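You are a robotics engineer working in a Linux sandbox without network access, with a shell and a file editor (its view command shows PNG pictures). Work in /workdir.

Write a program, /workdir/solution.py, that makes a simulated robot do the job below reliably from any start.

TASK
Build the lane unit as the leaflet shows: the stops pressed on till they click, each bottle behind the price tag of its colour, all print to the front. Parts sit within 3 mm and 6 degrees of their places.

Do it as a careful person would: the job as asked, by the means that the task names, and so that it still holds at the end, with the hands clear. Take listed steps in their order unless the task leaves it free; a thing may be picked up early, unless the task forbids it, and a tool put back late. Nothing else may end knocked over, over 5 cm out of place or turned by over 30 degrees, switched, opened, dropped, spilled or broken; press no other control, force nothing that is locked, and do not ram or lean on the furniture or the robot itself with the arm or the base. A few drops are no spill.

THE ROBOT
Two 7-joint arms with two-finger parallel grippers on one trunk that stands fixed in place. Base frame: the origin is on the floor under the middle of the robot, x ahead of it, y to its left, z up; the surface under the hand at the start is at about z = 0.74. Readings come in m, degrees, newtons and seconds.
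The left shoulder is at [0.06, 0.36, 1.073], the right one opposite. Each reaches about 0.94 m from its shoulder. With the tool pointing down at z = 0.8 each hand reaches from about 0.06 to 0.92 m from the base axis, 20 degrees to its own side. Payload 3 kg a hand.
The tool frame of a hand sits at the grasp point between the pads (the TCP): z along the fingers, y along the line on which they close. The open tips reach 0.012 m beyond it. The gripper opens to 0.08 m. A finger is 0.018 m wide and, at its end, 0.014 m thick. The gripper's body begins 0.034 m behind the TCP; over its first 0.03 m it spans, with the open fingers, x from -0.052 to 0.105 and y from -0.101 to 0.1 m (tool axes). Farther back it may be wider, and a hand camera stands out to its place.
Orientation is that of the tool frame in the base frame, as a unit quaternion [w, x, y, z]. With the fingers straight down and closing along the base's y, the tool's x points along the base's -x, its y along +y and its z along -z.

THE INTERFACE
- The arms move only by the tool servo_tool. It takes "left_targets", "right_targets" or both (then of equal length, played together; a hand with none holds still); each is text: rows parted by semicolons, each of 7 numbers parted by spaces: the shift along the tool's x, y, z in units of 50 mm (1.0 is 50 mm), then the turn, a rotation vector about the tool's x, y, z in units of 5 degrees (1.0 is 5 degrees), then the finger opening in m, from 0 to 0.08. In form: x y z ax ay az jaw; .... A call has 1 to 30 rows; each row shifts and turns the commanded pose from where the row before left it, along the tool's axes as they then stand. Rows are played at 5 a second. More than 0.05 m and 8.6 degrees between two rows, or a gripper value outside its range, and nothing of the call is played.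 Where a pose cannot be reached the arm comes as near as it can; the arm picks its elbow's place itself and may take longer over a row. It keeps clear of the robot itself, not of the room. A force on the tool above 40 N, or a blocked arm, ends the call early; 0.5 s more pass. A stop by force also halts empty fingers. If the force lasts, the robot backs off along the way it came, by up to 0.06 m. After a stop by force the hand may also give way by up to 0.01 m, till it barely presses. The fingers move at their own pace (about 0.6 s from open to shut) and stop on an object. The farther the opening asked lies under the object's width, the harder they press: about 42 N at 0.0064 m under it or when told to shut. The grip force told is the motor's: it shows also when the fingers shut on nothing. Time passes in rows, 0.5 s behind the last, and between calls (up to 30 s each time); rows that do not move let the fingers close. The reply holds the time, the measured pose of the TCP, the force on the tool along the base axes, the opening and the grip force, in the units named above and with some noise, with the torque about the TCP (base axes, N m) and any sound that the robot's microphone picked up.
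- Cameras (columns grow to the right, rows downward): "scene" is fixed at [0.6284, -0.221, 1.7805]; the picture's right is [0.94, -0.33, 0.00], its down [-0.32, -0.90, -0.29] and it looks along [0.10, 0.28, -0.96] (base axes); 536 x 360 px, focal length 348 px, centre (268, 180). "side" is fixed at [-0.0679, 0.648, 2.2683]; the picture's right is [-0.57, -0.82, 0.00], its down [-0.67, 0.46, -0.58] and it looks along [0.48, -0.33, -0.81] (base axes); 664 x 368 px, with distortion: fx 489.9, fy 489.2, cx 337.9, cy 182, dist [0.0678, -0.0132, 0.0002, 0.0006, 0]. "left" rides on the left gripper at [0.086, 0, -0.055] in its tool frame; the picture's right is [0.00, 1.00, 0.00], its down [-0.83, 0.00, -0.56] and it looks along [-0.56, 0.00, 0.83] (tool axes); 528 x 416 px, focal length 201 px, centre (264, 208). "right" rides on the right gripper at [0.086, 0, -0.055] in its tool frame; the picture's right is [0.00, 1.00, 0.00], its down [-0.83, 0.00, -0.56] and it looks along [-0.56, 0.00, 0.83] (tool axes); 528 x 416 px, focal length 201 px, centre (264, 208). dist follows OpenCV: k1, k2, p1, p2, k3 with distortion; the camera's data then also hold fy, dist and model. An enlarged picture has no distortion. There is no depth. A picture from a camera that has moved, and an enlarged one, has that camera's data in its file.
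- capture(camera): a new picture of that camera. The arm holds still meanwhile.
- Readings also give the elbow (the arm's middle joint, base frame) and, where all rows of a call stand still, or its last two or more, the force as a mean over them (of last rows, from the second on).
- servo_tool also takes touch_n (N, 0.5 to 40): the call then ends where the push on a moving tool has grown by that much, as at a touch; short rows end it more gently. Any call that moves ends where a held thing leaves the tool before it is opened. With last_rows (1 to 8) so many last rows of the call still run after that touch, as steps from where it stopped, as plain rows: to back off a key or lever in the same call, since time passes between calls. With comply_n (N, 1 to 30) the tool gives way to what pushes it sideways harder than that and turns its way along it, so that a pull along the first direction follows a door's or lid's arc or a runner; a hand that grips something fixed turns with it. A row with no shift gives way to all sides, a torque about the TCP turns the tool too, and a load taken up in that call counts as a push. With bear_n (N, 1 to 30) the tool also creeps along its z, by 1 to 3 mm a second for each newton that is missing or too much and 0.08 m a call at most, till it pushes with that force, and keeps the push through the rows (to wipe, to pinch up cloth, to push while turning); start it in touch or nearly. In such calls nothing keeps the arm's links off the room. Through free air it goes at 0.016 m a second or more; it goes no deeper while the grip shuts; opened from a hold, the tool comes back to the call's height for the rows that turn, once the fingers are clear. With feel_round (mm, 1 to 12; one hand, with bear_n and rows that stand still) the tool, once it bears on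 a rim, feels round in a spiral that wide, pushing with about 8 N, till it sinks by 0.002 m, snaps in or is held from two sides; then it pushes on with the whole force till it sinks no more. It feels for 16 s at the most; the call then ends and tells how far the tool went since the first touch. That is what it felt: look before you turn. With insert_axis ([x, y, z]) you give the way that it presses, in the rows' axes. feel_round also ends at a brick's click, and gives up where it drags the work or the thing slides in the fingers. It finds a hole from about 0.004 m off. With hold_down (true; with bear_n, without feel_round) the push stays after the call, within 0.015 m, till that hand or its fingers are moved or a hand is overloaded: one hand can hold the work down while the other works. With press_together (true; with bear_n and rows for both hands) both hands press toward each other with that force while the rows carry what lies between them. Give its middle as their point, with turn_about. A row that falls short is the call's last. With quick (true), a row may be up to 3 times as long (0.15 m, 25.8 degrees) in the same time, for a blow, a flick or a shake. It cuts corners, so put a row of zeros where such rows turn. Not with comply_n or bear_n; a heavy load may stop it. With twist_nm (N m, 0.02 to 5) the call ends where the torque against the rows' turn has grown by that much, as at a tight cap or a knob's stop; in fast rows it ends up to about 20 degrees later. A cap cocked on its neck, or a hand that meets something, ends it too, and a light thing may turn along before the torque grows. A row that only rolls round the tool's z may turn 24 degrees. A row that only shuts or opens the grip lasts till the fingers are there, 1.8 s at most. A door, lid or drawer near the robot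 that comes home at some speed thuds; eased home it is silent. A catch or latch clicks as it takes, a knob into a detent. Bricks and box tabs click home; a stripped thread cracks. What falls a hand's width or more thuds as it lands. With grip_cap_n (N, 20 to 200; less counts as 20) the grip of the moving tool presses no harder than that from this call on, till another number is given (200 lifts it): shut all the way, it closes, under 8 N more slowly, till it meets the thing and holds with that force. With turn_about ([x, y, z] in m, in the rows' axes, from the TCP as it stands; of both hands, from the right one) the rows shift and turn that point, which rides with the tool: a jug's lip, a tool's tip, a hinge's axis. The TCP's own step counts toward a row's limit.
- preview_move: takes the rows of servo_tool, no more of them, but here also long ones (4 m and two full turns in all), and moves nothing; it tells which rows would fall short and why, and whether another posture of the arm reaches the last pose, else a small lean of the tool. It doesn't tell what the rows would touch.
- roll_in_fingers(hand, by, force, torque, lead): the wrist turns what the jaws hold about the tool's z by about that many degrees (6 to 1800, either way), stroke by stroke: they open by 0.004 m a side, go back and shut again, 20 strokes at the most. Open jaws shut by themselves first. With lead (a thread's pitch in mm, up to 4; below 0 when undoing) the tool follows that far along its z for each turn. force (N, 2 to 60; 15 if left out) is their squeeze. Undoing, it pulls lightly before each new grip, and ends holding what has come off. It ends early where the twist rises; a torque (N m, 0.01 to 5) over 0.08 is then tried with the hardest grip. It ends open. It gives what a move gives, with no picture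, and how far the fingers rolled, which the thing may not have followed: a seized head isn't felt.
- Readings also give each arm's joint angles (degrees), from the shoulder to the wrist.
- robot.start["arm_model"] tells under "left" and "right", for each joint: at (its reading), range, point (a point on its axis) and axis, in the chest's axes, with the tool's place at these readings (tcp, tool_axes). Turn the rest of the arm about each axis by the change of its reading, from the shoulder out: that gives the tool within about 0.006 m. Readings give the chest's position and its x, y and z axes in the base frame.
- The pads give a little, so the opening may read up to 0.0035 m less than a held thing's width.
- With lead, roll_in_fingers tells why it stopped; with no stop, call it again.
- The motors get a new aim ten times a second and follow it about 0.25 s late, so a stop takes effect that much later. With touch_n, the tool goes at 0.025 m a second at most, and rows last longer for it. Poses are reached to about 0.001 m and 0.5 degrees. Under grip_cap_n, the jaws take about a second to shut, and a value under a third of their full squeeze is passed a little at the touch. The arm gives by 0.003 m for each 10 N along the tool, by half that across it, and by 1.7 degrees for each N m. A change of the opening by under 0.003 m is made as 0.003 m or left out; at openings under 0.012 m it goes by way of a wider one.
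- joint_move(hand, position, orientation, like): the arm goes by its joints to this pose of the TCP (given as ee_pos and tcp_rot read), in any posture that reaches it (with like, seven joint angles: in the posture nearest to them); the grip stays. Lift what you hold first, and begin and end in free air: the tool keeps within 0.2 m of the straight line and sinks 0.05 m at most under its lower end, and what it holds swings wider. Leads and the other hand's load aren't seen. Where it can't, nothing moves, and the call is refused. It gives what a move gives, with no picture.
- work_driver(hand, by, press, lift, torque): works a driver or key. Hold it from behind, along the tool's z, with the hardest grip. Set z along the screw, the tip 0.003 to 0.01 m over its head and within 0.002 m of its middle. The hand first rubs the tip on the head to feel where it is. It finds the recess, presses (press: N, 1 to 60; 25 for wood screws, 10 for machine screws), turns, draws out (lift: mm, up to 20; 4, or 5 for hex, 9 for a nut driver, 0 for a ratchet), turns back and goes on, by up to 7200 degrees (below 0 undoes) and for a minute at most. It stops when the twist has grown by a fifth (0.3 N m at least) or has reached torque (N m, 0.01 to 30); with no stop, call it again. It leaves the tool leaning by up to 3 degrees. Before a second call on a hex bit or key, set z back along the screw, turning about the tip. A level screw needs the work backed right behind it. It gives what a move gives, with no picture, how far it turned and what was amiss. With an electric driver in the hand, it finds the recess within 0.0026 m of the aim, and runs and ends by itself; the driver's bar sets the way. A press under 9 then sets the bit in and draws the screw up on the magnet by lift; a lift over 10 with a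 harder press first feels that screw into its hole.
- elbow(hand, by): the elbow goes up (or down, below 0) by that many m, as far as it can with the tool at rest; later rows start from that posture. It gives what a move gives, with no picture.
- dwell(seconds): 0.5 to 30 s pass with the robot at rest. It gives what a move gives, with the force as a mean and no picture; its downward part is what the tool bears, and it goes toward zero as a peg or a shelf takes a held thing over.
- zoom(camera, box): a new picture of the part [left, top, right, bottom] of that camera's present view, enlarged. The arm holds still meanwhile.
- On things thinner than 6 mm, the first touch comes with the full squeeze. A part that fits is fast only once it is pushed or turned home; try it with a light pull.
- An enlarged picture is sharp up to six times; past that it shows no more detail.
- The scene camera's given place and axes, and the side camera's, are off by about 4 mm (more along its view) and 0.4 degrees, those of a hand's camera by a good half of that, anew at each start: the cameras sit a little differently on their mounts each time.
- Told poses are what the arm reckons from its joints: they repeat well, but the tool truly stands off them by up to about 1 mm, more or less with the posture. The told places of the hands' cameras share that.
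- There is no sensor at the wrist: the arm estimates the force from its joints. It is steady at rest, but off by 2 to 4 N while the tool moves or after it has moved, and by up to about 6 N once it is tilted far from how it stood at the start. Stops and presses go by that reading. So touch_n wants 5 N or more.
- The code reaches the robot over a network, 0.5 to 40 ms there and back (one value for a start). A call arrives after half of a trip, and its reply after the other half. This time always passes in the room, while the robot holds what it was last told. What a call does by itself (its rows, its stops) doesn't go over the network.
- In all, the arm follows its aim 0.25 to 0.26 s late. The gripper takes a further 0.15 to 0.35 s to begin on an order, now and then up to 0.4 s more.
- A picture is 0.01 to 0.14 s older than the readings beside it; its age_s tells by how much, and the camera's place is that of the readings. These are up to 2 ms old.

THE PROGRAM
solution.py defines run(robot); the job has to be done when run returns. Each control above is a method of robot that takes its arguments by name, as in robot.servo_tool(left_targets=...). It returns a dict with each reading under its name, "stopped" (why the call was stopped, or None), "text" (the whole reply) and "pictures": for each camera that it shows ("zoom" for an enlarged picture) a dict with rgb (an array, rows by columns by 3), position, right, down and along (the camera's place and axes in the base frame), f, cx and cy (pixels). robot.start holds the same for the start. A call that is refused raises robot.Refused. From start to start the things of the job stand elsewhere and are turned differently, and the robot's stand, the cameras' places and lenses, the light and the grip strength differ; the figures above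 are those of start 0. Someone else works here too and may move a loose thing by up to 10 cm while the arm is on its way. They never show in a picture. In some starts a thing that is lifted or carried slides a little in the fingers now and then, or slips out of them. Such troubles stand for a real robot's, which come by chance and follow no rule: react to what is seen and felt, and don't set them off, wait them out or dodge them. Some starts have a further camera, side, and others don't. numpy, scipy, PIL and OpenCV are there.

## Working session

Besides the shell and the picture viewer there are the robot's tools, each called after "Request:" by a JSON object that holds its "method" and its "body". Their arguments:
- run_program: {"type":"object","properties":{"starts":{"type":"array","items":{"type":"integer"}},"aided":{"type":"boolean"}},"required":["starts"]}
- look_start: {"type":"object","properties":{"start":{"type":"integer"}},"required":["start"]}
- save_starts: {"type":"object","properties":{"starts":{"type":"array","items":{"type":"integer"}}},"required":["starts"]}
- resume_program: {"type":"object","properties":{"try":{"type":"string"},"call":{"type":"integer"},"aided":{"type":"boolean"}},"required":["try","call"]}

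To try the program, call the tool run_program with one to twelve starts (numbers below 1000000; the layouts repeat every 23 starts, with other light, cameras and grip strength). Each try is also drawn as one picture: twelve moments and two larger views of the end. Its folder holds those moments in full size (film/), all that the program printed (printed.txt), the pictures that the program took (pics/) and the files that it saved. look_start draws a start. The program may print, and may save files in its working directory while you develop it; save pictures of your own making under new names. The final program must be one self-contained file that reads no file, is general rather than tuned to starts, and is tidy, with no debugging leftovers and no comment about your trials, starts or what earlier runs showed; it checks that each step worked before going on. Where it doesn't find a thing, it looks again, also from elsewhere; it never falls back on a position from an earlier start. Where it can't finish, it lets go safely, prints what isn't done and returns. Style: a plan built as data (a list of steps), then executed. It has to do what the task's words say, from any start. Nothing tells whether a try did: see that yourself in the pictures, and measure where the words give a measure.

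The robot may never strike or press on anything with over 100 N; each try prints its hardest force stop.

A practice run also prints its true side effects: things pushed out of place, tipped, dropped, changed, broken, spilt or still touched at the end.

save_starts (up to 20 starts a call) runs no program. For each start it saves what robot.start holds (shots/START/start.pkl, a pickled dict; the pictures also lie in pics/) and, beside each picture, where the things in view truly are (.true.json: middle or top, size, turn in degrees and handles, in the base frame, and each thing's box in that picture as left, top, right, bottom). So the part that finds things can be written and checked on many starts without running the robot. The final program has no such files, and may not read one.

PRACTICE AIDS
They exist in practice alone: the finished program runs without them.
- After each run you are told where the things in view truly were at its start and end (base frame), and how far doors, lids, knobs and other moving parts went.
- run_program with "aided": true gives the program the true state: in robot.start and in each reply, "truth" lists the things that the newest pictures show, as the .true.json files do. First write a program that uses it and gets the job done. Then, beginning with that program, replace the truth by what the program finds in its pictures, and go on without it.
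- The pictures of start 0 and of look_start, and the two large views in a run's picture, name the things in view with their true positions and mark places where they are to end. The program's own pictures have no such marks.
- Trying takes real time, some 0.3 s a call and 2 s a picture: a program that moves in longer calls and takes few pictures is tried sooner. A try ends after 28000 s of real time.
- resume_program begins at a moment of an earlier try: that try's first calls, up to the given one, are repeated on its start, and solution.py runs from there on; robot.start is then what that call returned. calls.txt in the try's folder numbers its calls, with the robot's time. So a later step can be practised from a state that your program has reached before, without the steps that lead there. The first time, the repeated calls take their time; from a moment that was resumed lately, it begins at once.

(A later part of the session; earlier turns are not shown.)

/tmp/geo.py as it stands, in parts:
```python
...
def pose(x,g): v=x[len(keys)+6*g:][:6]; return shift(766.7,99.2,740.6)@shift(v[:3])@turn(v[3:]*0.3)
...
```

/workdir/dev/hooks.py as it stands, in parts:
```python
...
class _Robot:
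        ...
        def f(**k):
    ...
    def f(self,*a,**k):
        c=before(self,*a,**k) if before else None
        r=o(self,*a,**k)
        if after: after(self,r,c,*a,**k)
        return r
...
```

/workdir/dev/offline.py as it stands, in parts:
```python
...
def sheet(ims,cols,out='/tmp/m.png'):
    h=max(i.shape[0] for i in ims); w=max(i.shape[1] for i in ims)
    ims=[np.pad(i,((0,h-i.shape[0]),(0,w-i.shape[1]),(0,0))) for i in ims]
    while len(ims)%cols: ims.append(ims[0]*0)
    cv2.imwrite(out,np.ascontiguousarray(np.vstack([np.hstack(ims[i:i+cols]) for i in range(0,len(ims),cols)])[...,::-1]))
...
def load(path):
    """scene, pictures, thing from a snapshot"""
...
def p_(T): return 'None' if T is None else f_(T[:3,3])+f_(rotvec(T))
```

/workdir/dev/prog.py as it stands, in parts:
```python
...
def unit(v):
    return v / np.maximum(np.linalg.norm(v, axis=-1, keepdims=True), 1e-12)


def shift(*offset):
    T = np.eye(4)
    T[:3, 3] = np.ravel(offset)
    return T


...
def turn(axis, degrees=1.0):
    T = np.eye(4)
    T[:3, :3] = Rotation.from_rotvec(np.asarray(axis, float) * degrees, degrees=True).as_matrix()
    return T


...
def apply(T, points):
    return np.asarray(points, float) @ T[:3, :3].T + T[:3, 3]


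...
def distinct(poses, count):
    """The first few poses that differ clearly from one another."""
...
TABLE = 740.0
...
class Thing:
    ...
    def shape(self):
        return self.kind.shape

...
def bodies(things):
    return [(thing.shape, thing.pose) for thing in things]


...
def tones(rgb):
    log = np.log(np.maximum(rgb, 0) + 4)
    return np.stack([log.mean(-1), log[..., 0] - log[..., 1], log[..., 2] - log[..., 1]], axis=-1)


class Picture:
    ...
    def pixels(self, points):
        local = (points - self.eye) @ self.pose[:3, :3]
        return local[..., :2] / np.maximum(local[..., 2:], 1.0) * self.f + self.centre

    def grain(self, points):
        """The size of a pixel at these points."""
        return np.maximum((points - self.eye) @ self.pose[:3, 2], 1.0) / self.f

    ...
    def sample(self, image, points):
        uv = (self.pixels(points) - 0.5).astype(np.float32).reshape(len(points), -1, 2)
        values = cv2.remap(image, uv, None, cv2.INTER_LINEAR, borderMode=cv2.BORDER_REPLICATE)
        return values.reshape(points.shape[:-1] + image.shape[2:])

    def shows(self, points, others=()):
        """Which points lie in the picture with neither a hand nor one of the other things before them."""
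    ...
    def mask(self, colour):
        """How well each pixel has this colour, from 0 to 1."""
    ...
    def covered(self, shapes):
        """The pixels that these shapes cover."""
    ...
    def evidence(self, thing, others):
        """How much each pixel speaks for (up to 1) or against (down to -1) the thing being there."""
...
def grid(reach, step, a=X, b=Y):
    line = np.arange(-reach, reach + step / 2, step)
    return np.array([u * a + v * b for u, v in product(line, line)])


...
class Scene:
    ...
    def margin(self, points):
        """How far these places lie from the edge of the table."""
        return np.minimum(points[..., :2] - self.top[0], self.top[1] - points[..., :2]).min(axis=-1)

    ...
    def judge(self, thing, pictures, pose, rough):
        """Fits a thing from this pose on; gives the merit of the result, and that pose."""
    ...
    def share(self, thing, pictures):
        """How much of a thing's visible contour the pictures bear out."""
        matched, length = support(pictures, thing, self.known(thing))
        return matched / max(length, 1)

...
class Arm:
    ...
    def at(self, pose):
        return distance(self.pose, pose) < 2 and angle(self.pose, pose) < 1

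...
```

View /tmp/m.png

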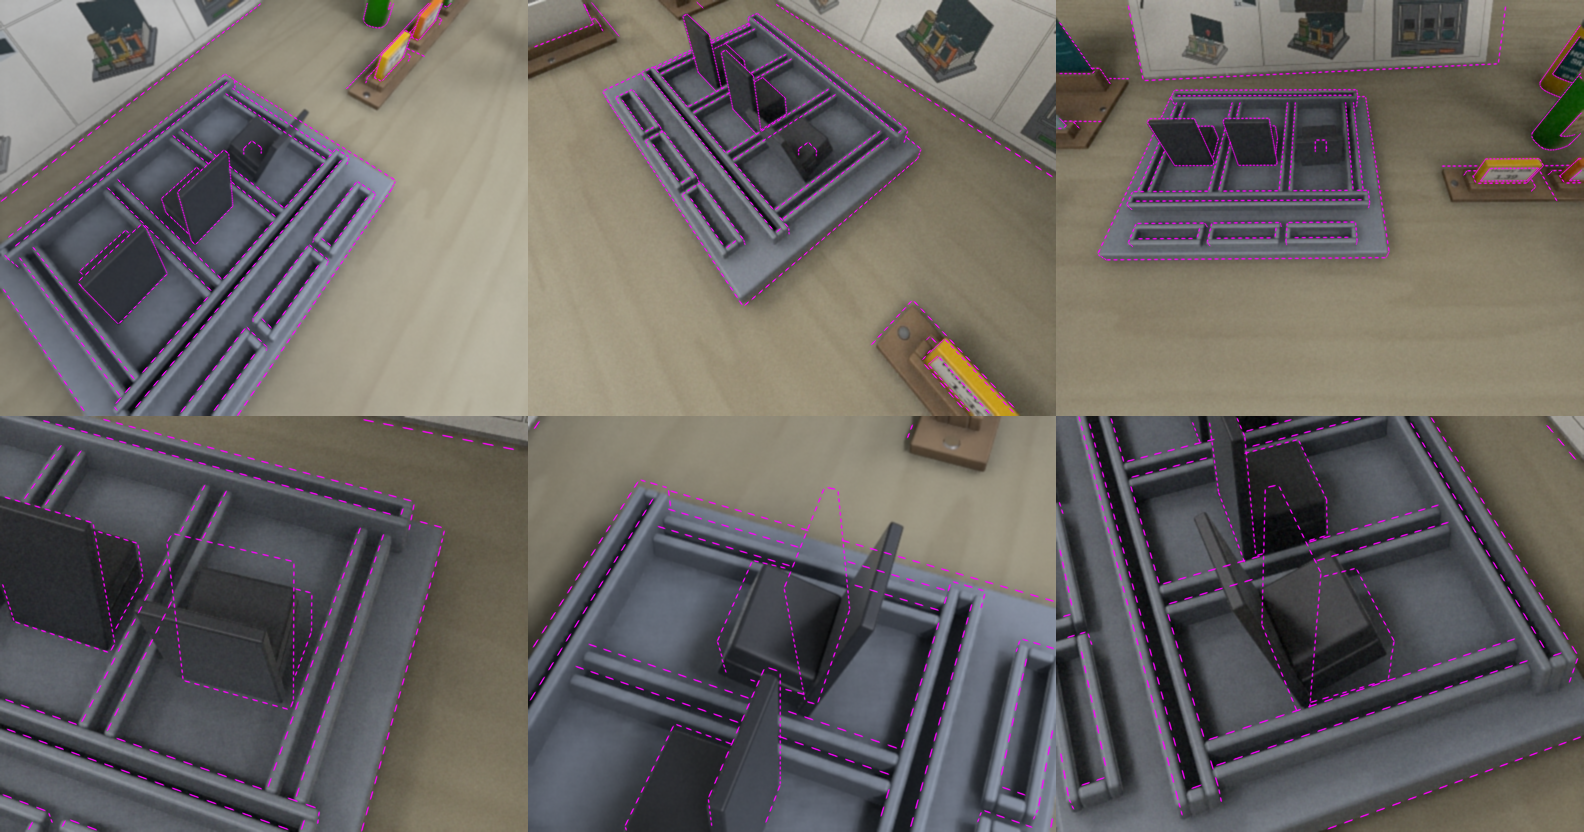

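```bash
cd /workdir; cat > /tmp/t5.py <<'E'
import sys; sys.path.insert(0,'/workdir/dev')
from offline import *
ims=[]
for path in sys.argv[1:]:
  S,pics,t=load(path)
  rows=[[],[],[]]
  for p in pics[:3]:
    tone=tones(cv2.GaussianBlur(p.rgb,(0,0),1.2))-p.table_tone
    cov=p.covered(bodies([S.base])); med=np.median(tone[cov],axis=0); print(med.round(2), np.percentile(tone[cov][:,0],[10,90]).round(2),np.percentile(tone[cov][:,2]-tone[cov][:,1],[10,50,90]).round(2))
    g=lambda v:np.dstack([np.clip(v*255,0,255).astype(np.uint8)]*3)[::-1,::-1]
    rows[0].append(g(p.mask('black')))
    hue=tone[...,2]-tone[...,1]
    rows[1].append(g(0.5+(hue-np.median(hue[cov]))*3))
  ims+=rows[0]+rows[1]
sheet(ims,3)
E
python3 /tmp/t5.py runs/034_start5/s213_find.pkl runs/034_start5/s232_find.pkl
```

```text
[-0.3  -0.12  0.28] [-1.01  0.1 ] [0.35 0.4  0.42]
[-0.24 -0.12  0.29] [-0.96  0.17] [0.3  0.41 0.44]
[-0.34 -0.12  0.29] [-1.08  0.04] [0.33 0.42 0.44]
[-0.4  -0.12  0.29] [-1.06 -0.03] [0.37 0.42 0.44]
[-0.43 -0.12  0.28] [-1.31  0.06] [0.32 0.4  0.42]
[-0.41 -0.12  0.29] [-1.44  0.04] [0.33 0.41 0.44]
```

View /tmp/m.png

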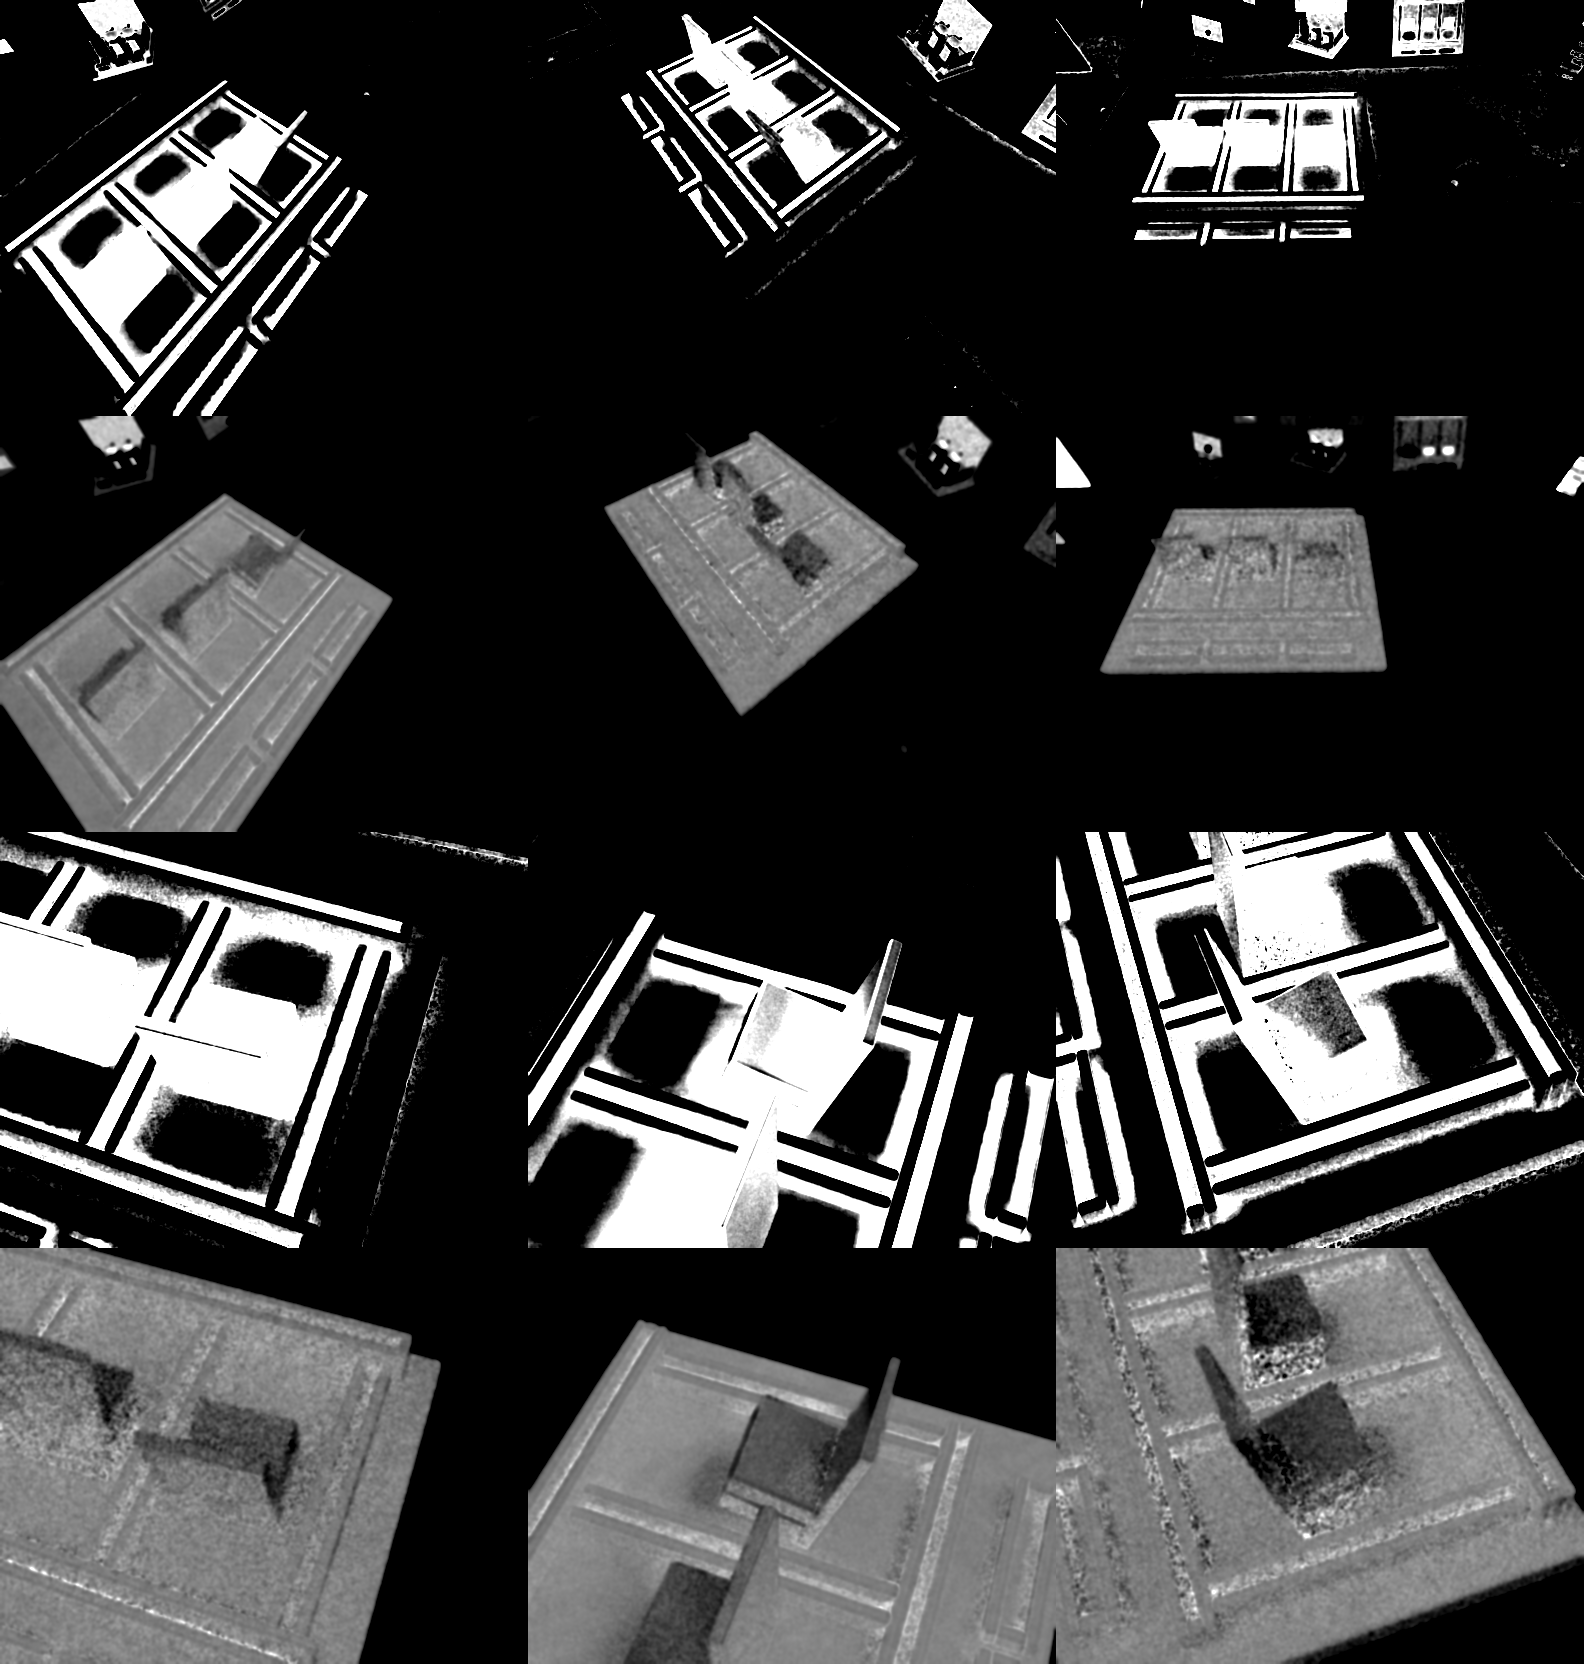

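```bash
cd /workdir; cat > /tmp/edge.py <<'E'
import sys; sys.path.insert(0,'/workdir/dev')
from offline import *
def cplx(v): return v[...,0]+1j*v[...,1]
def heading(p,points,tangents):
    d=cplx(p.pixels(points+tangents)-p.pixels(points)); return (d/np.maximum(abs(d),1e-9))**2
def blur(f,s): return cplx(cv2.GaussianBlur(np.dstack([f.real,f.imag]).astype(np.float32),(0,0),s))
def fresh(p,others):
    grey=np.sqrt(p.rgb.mean(-1))*16
    grey=cv2.GaussianBlur(grey,(0,0),1.0)
    gx,gy=cv2.Sobel(grey,-1,1,0),cv2.Sobel(grey,-1,0,1)
    on=cv2.Canny((gx*8).astype(np.int16),(gy*8).astype(np.int16),60,110,L2gradient=True)>0
    d=gy-1j*gx; e=on*(d/np.maximum(abs(d),1e-9))**2
    known=np.zeros(e.shape,complex)
    for o in others:
        P=apply(o.pose,o.shape.points); T=o.shape.tangents@o.pose[:3,:3].T
        for q,t,l in [(P+T*o.shape.span[:,None]*k,T,0) for k in (-0.4,-0.2,0,0.2,0.4)]:
            ok=p.shows(q); u,v=p.pixels(q[ok]).astype(int).T
            np.add.at(known,(v,u),heading(p,q[ok],t[ok]))
    k=blur(known,2.0)
    e[((e*k.conj()).real>0.9*abs(k))&(abs(k)>0.02)]=0
    e[p.covered(p.hands)]=0
    return e
if __name__=='__main__':
    ims=[]
    for path in sys.argv[1:]:
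        S,pics,t=load(path); t.pose=None
        for p in pics[:3]:
            e=fresh(p,S.known()); ims.append(np.dstack([(abs(e)*255).astype(np.uint8)]*3)[::-1,::-1])
    sheet(ims,3)
E
python3 /tmp/edge.py runs/034_start5/s213_find.pkl runs/034_start5/s232_find.pkl
```

```text
(no output)
```

View /tmp/m.png

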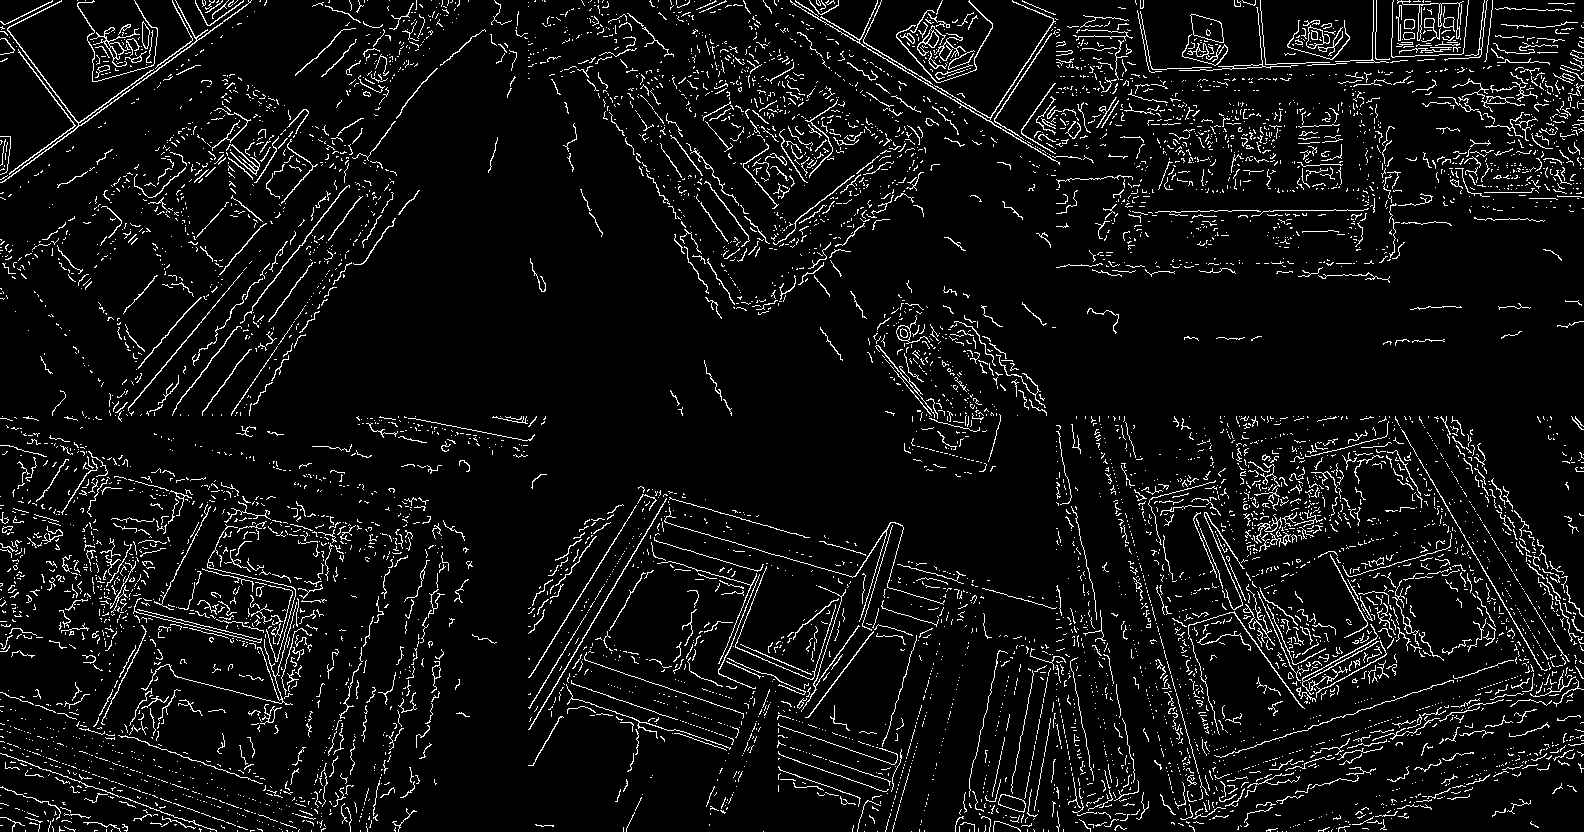

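```bash
cd /workdir; cat > /tmp/edge.py <<'E'
import sys; sys.path.insert(0,'/workdir/dev')
from offline import *
def doubled(v):
    x,y=np.moveaxis(unit(v),-1,0); return np.stack([x*x-y*y,2*x*y],-1)
def heading(p,points,tangents): return doubled(p.pixels(points+tangents)-p.pixels(points))
def blur(f,s): return cv2.GaussianBlur(f.astype(np.float32),(0,0),s)
TAU=3.0
def fresh(p,others):
    grey=blur(np.sqrt(p.rgb.mean(-1))*16,0.7)
    g=np.dstack([cv2.Sobel(grey,-1,0,1),-cv2.Sobel(grey,-1,1,0)])/8
    sharp=np.sum((g-blur(g,3))*unit(g),-1)
    e=doubled(g)*np.clip(sharp/0.7-0.5,0,1)[...,None]
    known=np.zeros(e.shape)
    for o in others:
        P=apply(o.pose,o.shape.points); T=o.shape.tangents@o.pose[:3,:3].T
        ok=p.shows(P); u,v=p.pixels(P[ok]).astype(int).T
        np.add.at(known,(v,u),heading(p,P[ok],T[ok]))
    e[np.sum(unit(e)*blur(known,3.0),-1)>0.01]*=KEEP
    return e
KEEP=0.2
def tumble2(pictures,edges,kind,places,like,n=4000,seed=0):
    random,shape=np.random.default_rng(seed),kind.shape
    pick=slice(None,None,len(shape.points)//70+1)
    points,tang,fa,fb=(v[pick] for v in (shape.points-shape.middle,shape.tangents,shape.face_a,shape.face_b))
    def rated(R,middles,maps):
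        middles[:, 2] = np.maximum(middles[:, 2], TABLE - (R[:, 2] @ (shape.corners - shape.middle).T).min(1))
        spots=points@R.mT+middles[:,None]; T=tang@R.mT; s=0
        for p,m in zip(pictures,maps):
            eye=np.einsum('nij,ni->nj',R,p.eye-middles)
            vis=np.maximum(eye@fa.T,eye@fb.T)>0
            s+=np.sum(vis*np.sum(p.sample(m,spots)*heading(p,spots,T),-1),1)
        return s
    R, middles = Rotation.random(n, rng=random).as_matrix(), random.choice(places, n)
    R[::2]=Rotation.from_rotvec(random.normal(0,25,(len(R[::2]),3)),degrees=True).as_matrix()@like[:3,:3]
    scores=np.zeros(n)
    for count, rounds, size,sig in ((n, 4, 25,3), (n//4, 12, 15,2.5), (200, 30, 8,1.5), (60, 60, 3,0.8)):
        R, middles = (values[np.argsort(-scores)[:count]] for values in (R, middles))
        maps=[]
        for p,e in zip(pictures,edges):
            px=max(1,sig/p.grain(places.mean(0))); m=blur(e,px)*px*1.2; m/=np.maximum(1,np.linalg.norm(m,axis=-1,keepdims=True)); m[[0,-1]]=0; m[:,[0,-1]]=0; maps.append(m)
        scores=rated(R,middles,maps)
        for _ in range(rounds):
            steps = random.normal(0, size, (count, 6)) * random.random((count, 1))
            turned = Rotation.from_rotvec(steps[:, :3], degrees=True).as_matrix() @ R
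            moved = middles + steps[:, 3:] * shape.extent / 80
            better = (new := rated(turned, moved,maps)) > scores
            R[better], middles[better], scores[better] = turned[better], moved[better], new[better]
    o=np.argsort(-scores)
    return [shift(middles[k]) @ turn(Rotation.from_matrix(R[k]).as_rotvec(degrees=True)) @ shift(-shape.middle) for k in o],scores[o]
def places_of(S,t,pics,others,frac=0.7):
    gains = [p.evidence(t, others) for p in pics]
    ground = grid(300, 6) + [*t.was[:2, 3], TABLE]
    spots = ground[S.margin(ground) > 0, None] + np.outer(np.arange(2, 50 + t.shape.extent / 2, 6), Z)
    votes = sum(p.sample(g, spots) for p, g in zip(pics, gains))
    return spots[votes > frac * votes.max()]
if __name__=='__main__':
    ims=[]
    for path in sys.argv[1:]:
        S,pics,t=load(path); t.pose=None; others=S.known(); t0=time.time()
        E=[fresh(p,others) for p in pics]
        ims+=[np.dstack([(np.linalg.norm(e,axis=-1)*255).astype(np.uint8)]*3)[::-1,::-1] for e in E[:3]]
        pl=places_of(S,t,pics,others); t1=time.time()
        poses,sc=tumble2(pics,E,t.kind,pl,t.was)
        print(path,len(pl),f'{t1-t0:.1f}s {time.time()-t1:.1f}s',sc[:3].round())
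        for pose in distinct(poses,3):
            m,q=S.judge(t,pics,pose,False); print('   ',p_(pose),'->',p_(q),np.round(m),round(S.share(t,pics),2))
    sheet(ims[:6],3)
E
OMP_NUM_THREADS=1 python3 /tmp/edge.py runs/034_start5/s{213,232,219,238,251}_find.pkl
```

```text
runs/034_start5/s213_find.pkl 592 0.2s 1.2s [58. 57. 55.]
    (874.0 -45.0 761.4)(-52.1 76.5 127.9) -> (876.2 -48.9 760.3)(-52.0 81.9 126.9) -126.0 0.13
    (723.5 -3.3 757.4)(-50.3 -8.0 -4.5) -> (723.5 -5.4 761.0)(-55.4 -9.0 -4.9) -235.0 0.06
    (725.7 39.0 751.6)(-30.7 -9.6 -2.5) -> (724.8 38.3 752.4)(-29.4 -9.2 -2.3) -243.0 0.02
runs/034_start5/s232_find.pkl 395 0.2s 1.2s [109. 106. 106.]
    (772.2 -5.4 758.8)(-0.1 -15.8 3.0) -> (772.5 -5.4 756.5)(-0.6 -15.6 3.1) 148.0 0.58
    (740.1 17.3 784.3)(82.0 -81.6 66.0) -> (740.7 16.9 786.2)(80.0 -88.1 63.2) -43.0 0.25
    (739.0 25.6 759.3)(66.7 -12.8 8.2) -> (739.6 25.9 759.9)(73.5 -12.6 7.4) -90.0 0.24
runs/034_start5/s219_find.pkl 402 0.3s 1.5s [59. 54. 54.]
    (773.5 -6.4 758.4)(-2.4 -17.1 2.2) -> (772.7 -5.8 758.2)(-2.3 -15.7 2.9) 130.0 0.48
    (779.9 -3.1 752.2)(-38.3 -12.3 84.2) -> (781.8 -3.8 750.1)(-39.8 -11.4 81.8) -41.0 0.35
    (781.3 -18.4 754.7)(13.7 -44.2 -85.6) -> (782.1 -18.0 754.7)(13.8 -45.8 -85.6) -49.0 0.35
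runs/034_start5/s238_find.pkl 217 0.3s 1.4s [59. 59. 59.]
    (772.7 -7.5 757.0)(-3.0 -15.5 1.7) -> (772.3 -5.9 756.1)(-1.7 -14.1 2.8) 148.0 0.55
    (779.9 -0.2 754.0)(58.6 30.2 -159.1) -> (780.7 3.8 752.6)(59.2 32.2 -159.2) -37.0 0.36
    (778.2 18.2 770.3)(62.4 -19.5 -8.5) -> (777.1 19.1 767.0)(60.7 -14.3 -14.2) -36.0 0.26
runs/034_start5/s251_find.pkl 343 0.2s 1.2s [112. 110. 107.]
    (773.4 -6.0 758.1)(-1.8 -16.7 2.9) -> (772.7 -5.8 758.7)(-1.3 -15.7 2.8) 205.0 0.65
    (740.7 16.7 785.5)(80.6 -87.1 65.2) -> (740.5 15.7 787.0)(79.4 -88.6 64.1) -46.0 0.21
    (737.9 -28.5 773.0)(-97.9 -7.2 -5.6) -> (736.6 -30.2 770.2)(-98.8 -4.5 -4.5) -11.0 0.41
```

View /tmp/m.png

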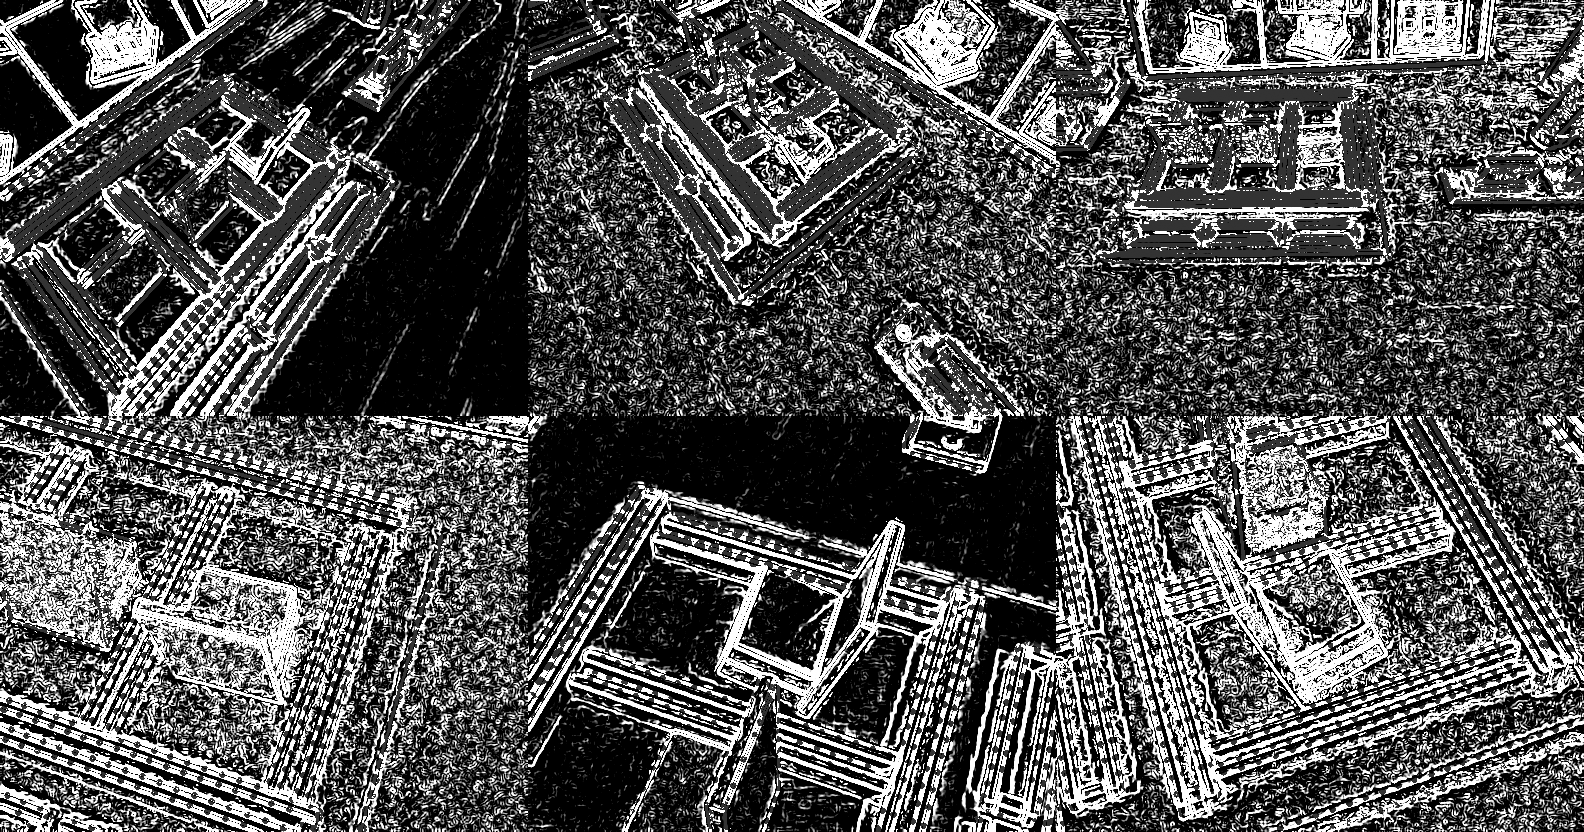

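```bash
cd /workdir; wc -l src/*; cat /tmp/edge.py
```

```text
   202 src/a_geom.py
   203 src/b_parts.py
   280 src/c_vision.py
   264 src/d_scene.py
   196 src/e_arm.py
   403 src/f_plan.py
   458 src/g_cell.py
    76 src/h_steps.py
  2082 total
import sys; sys.path.insert(0,'/workdir/dev')
from offline import *
def doubled(v):
    x,y=np.moveaxis(unit(v),-1,0); return np.stack([x*x-y*y,2*x*y],-1)
def heading(p,points,tangents): return doubled(p.pixels(points+tangents)-p.pixels(points))
def blur(f,s): return cv2.GaussianBlur(f.astype(np.float32),(0,0),s)
TAU=3.0
def fresh(p,others):
    grey=blur(np.sqrt(p.rgb.mean(-1))*16,0.7)
    g=np.dstack([cv2.Sobel(grey,-1,0,1),-cv2.Sobel(grey,-1,1,0)])/8
    sharp=np.sum((g-blur(g,3))*unit(g),-1)
    e=doubled(g)*np.clip(sharp/0.7-0.5,0,1)[...,None]
    known=np.zeros(e.shape)
    for o in others:
        P=apply(o.pose,o.shape.points); T=o.shape.tangents@o.pose[:3,:3].T
        ok=p.shows(P); u,v=p.pixels(P[ok]).astype(int).T
        np.add.at(known,(v,u),heading(p,P[ok],T[ok]))
    e[np.sum(unit(e)*blur(known,3.0),-1)>0.01]*=KEEP
    return e
KEEP=0.2
def tumble2(pictures,edges,kind,places,like,n=4000,seed=0):
    random,shape=np.random.default_rng(seed),kind.shape
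    pick=slice(None,None,len(shape.points)//70+1)
    points,tang,fa,fb=(v[pick] for v in (shape.points-shape.middle,shape.tangents,shape.face_a,shape.face_b))
    def rated(R,middles,maps):
        middles[:, 2] = np.maximum(middles[:, 2], TABLE - (R[:, 2] @ (shape.corners - shape.middle).T).min(1))
        spots=points@R.mT+middles[:,None]; T=tang@R.mT; s=0
        for p,m in zip(pictures,maps):
            eye=np.einsum('nij,ni->nj',R,p.eye-middles)
            vis=np.maximum(eye@fa.T,eye@fb.T)>0
            s+=np.sum(vis*np.sum(p.sample(m,spots)*heading(p,spots,T),-1),1)
        return s
    R, middles = Rotation.random(n, rng=random).as_matrix(), random.choice(places, n)
    R[::2]=Rotation.from_rotvec(random.normal(0,25,(len(R[::2]),3)),degrees=True).as_matrix()@like[:3,:3]
    scores=np.zeros(n)
    for count, rounds, size,sig in ((n, 4, 25,3), (n//4, 12, 15,2.5), (200, 30, 8,1.5), (60, 60, 3,0.8)):
        R, middles = (values[np.argsort(-scores)[:count]] for values in (R, middles))
        maps=[]
        for p,e in zip(pictures,edges):
            px=max(1,sig/p.grain(places.mean(0))); m=blur(e,px)*px*1.2; m/=np.maximum(1,np.linalg.norm(m,axis=-1,keepdims=True)); m[[0,-1]]=0; m[:,[0,-1]]=0; maps.append(m)
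        scores=rated(R,middles,maps)
        for _ in range(rounds):
            steps = random.normal(0, size, (count, 6)) * random.random((count, 1))
            turned = Rotation.from_rotvec(steps[:, :3], degrees=True).as_matrix() @ R
            moved = middles + steps[:, 3:] * shape.extent / 80
            better = (new := rated(turned, moved,maps)) > scores
            R[better], middles[better], scores[better] = turned[better], moved[better], new[better]
    o=np.argsort(-scores)
    return [shift(middles[k]) @ turn(Rotation.from_matrix(R[k]).as_rotvec(degrees=True)) @ shift(-shape.middle) for k in o],scores[o]
def places_of(S,t,pics,others,frac=0.7):
    gains = [p.evidence(t, others) for p in pics]
    ground = grid(300, 6) + [*t.was[:2, 3], TABLE]
    spots = ground[S.margin(ground) > 0, None] + np.outer(np.arange(2, 50 + t.shape.extent / 2, 6), Z)
    votes = sum(p.sample(g, spots) for p, g in zip(pics, gains))
    return spots[votes > frac * votes.max()]
if __name__=='__main__':
    ims=[]
    for path in sys.argv[1:]:
        S,pics,t=load(path); t.pose=None; others=S.known(); t0=time.time()
        E=[fresh(p,others) for p in pics]
        ims+=[np.dstack([(np.linalg.norm(e,axis=-1)*255).astype(np.uint8)]*3)[::-1,::-1] for e in E[:3]]
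        pl=places_of(S,t,pics,others); t1=time.time()
        poses,sc=tumble2(pics,E,t.kind,pl,t.was)
        print(path,len(pl),f'{t1-t0:.1f}s {time.time()-t1:.1f}s',sc[:3].round())
        for pose in distinct(poses,3):
            m,q=S.judge(t,pics,pose,False); print('   ',p_(pose),'->',p_(q),np.round(m),round(S.share(t,pics),2))
    sheet(ims[:6],3)
```

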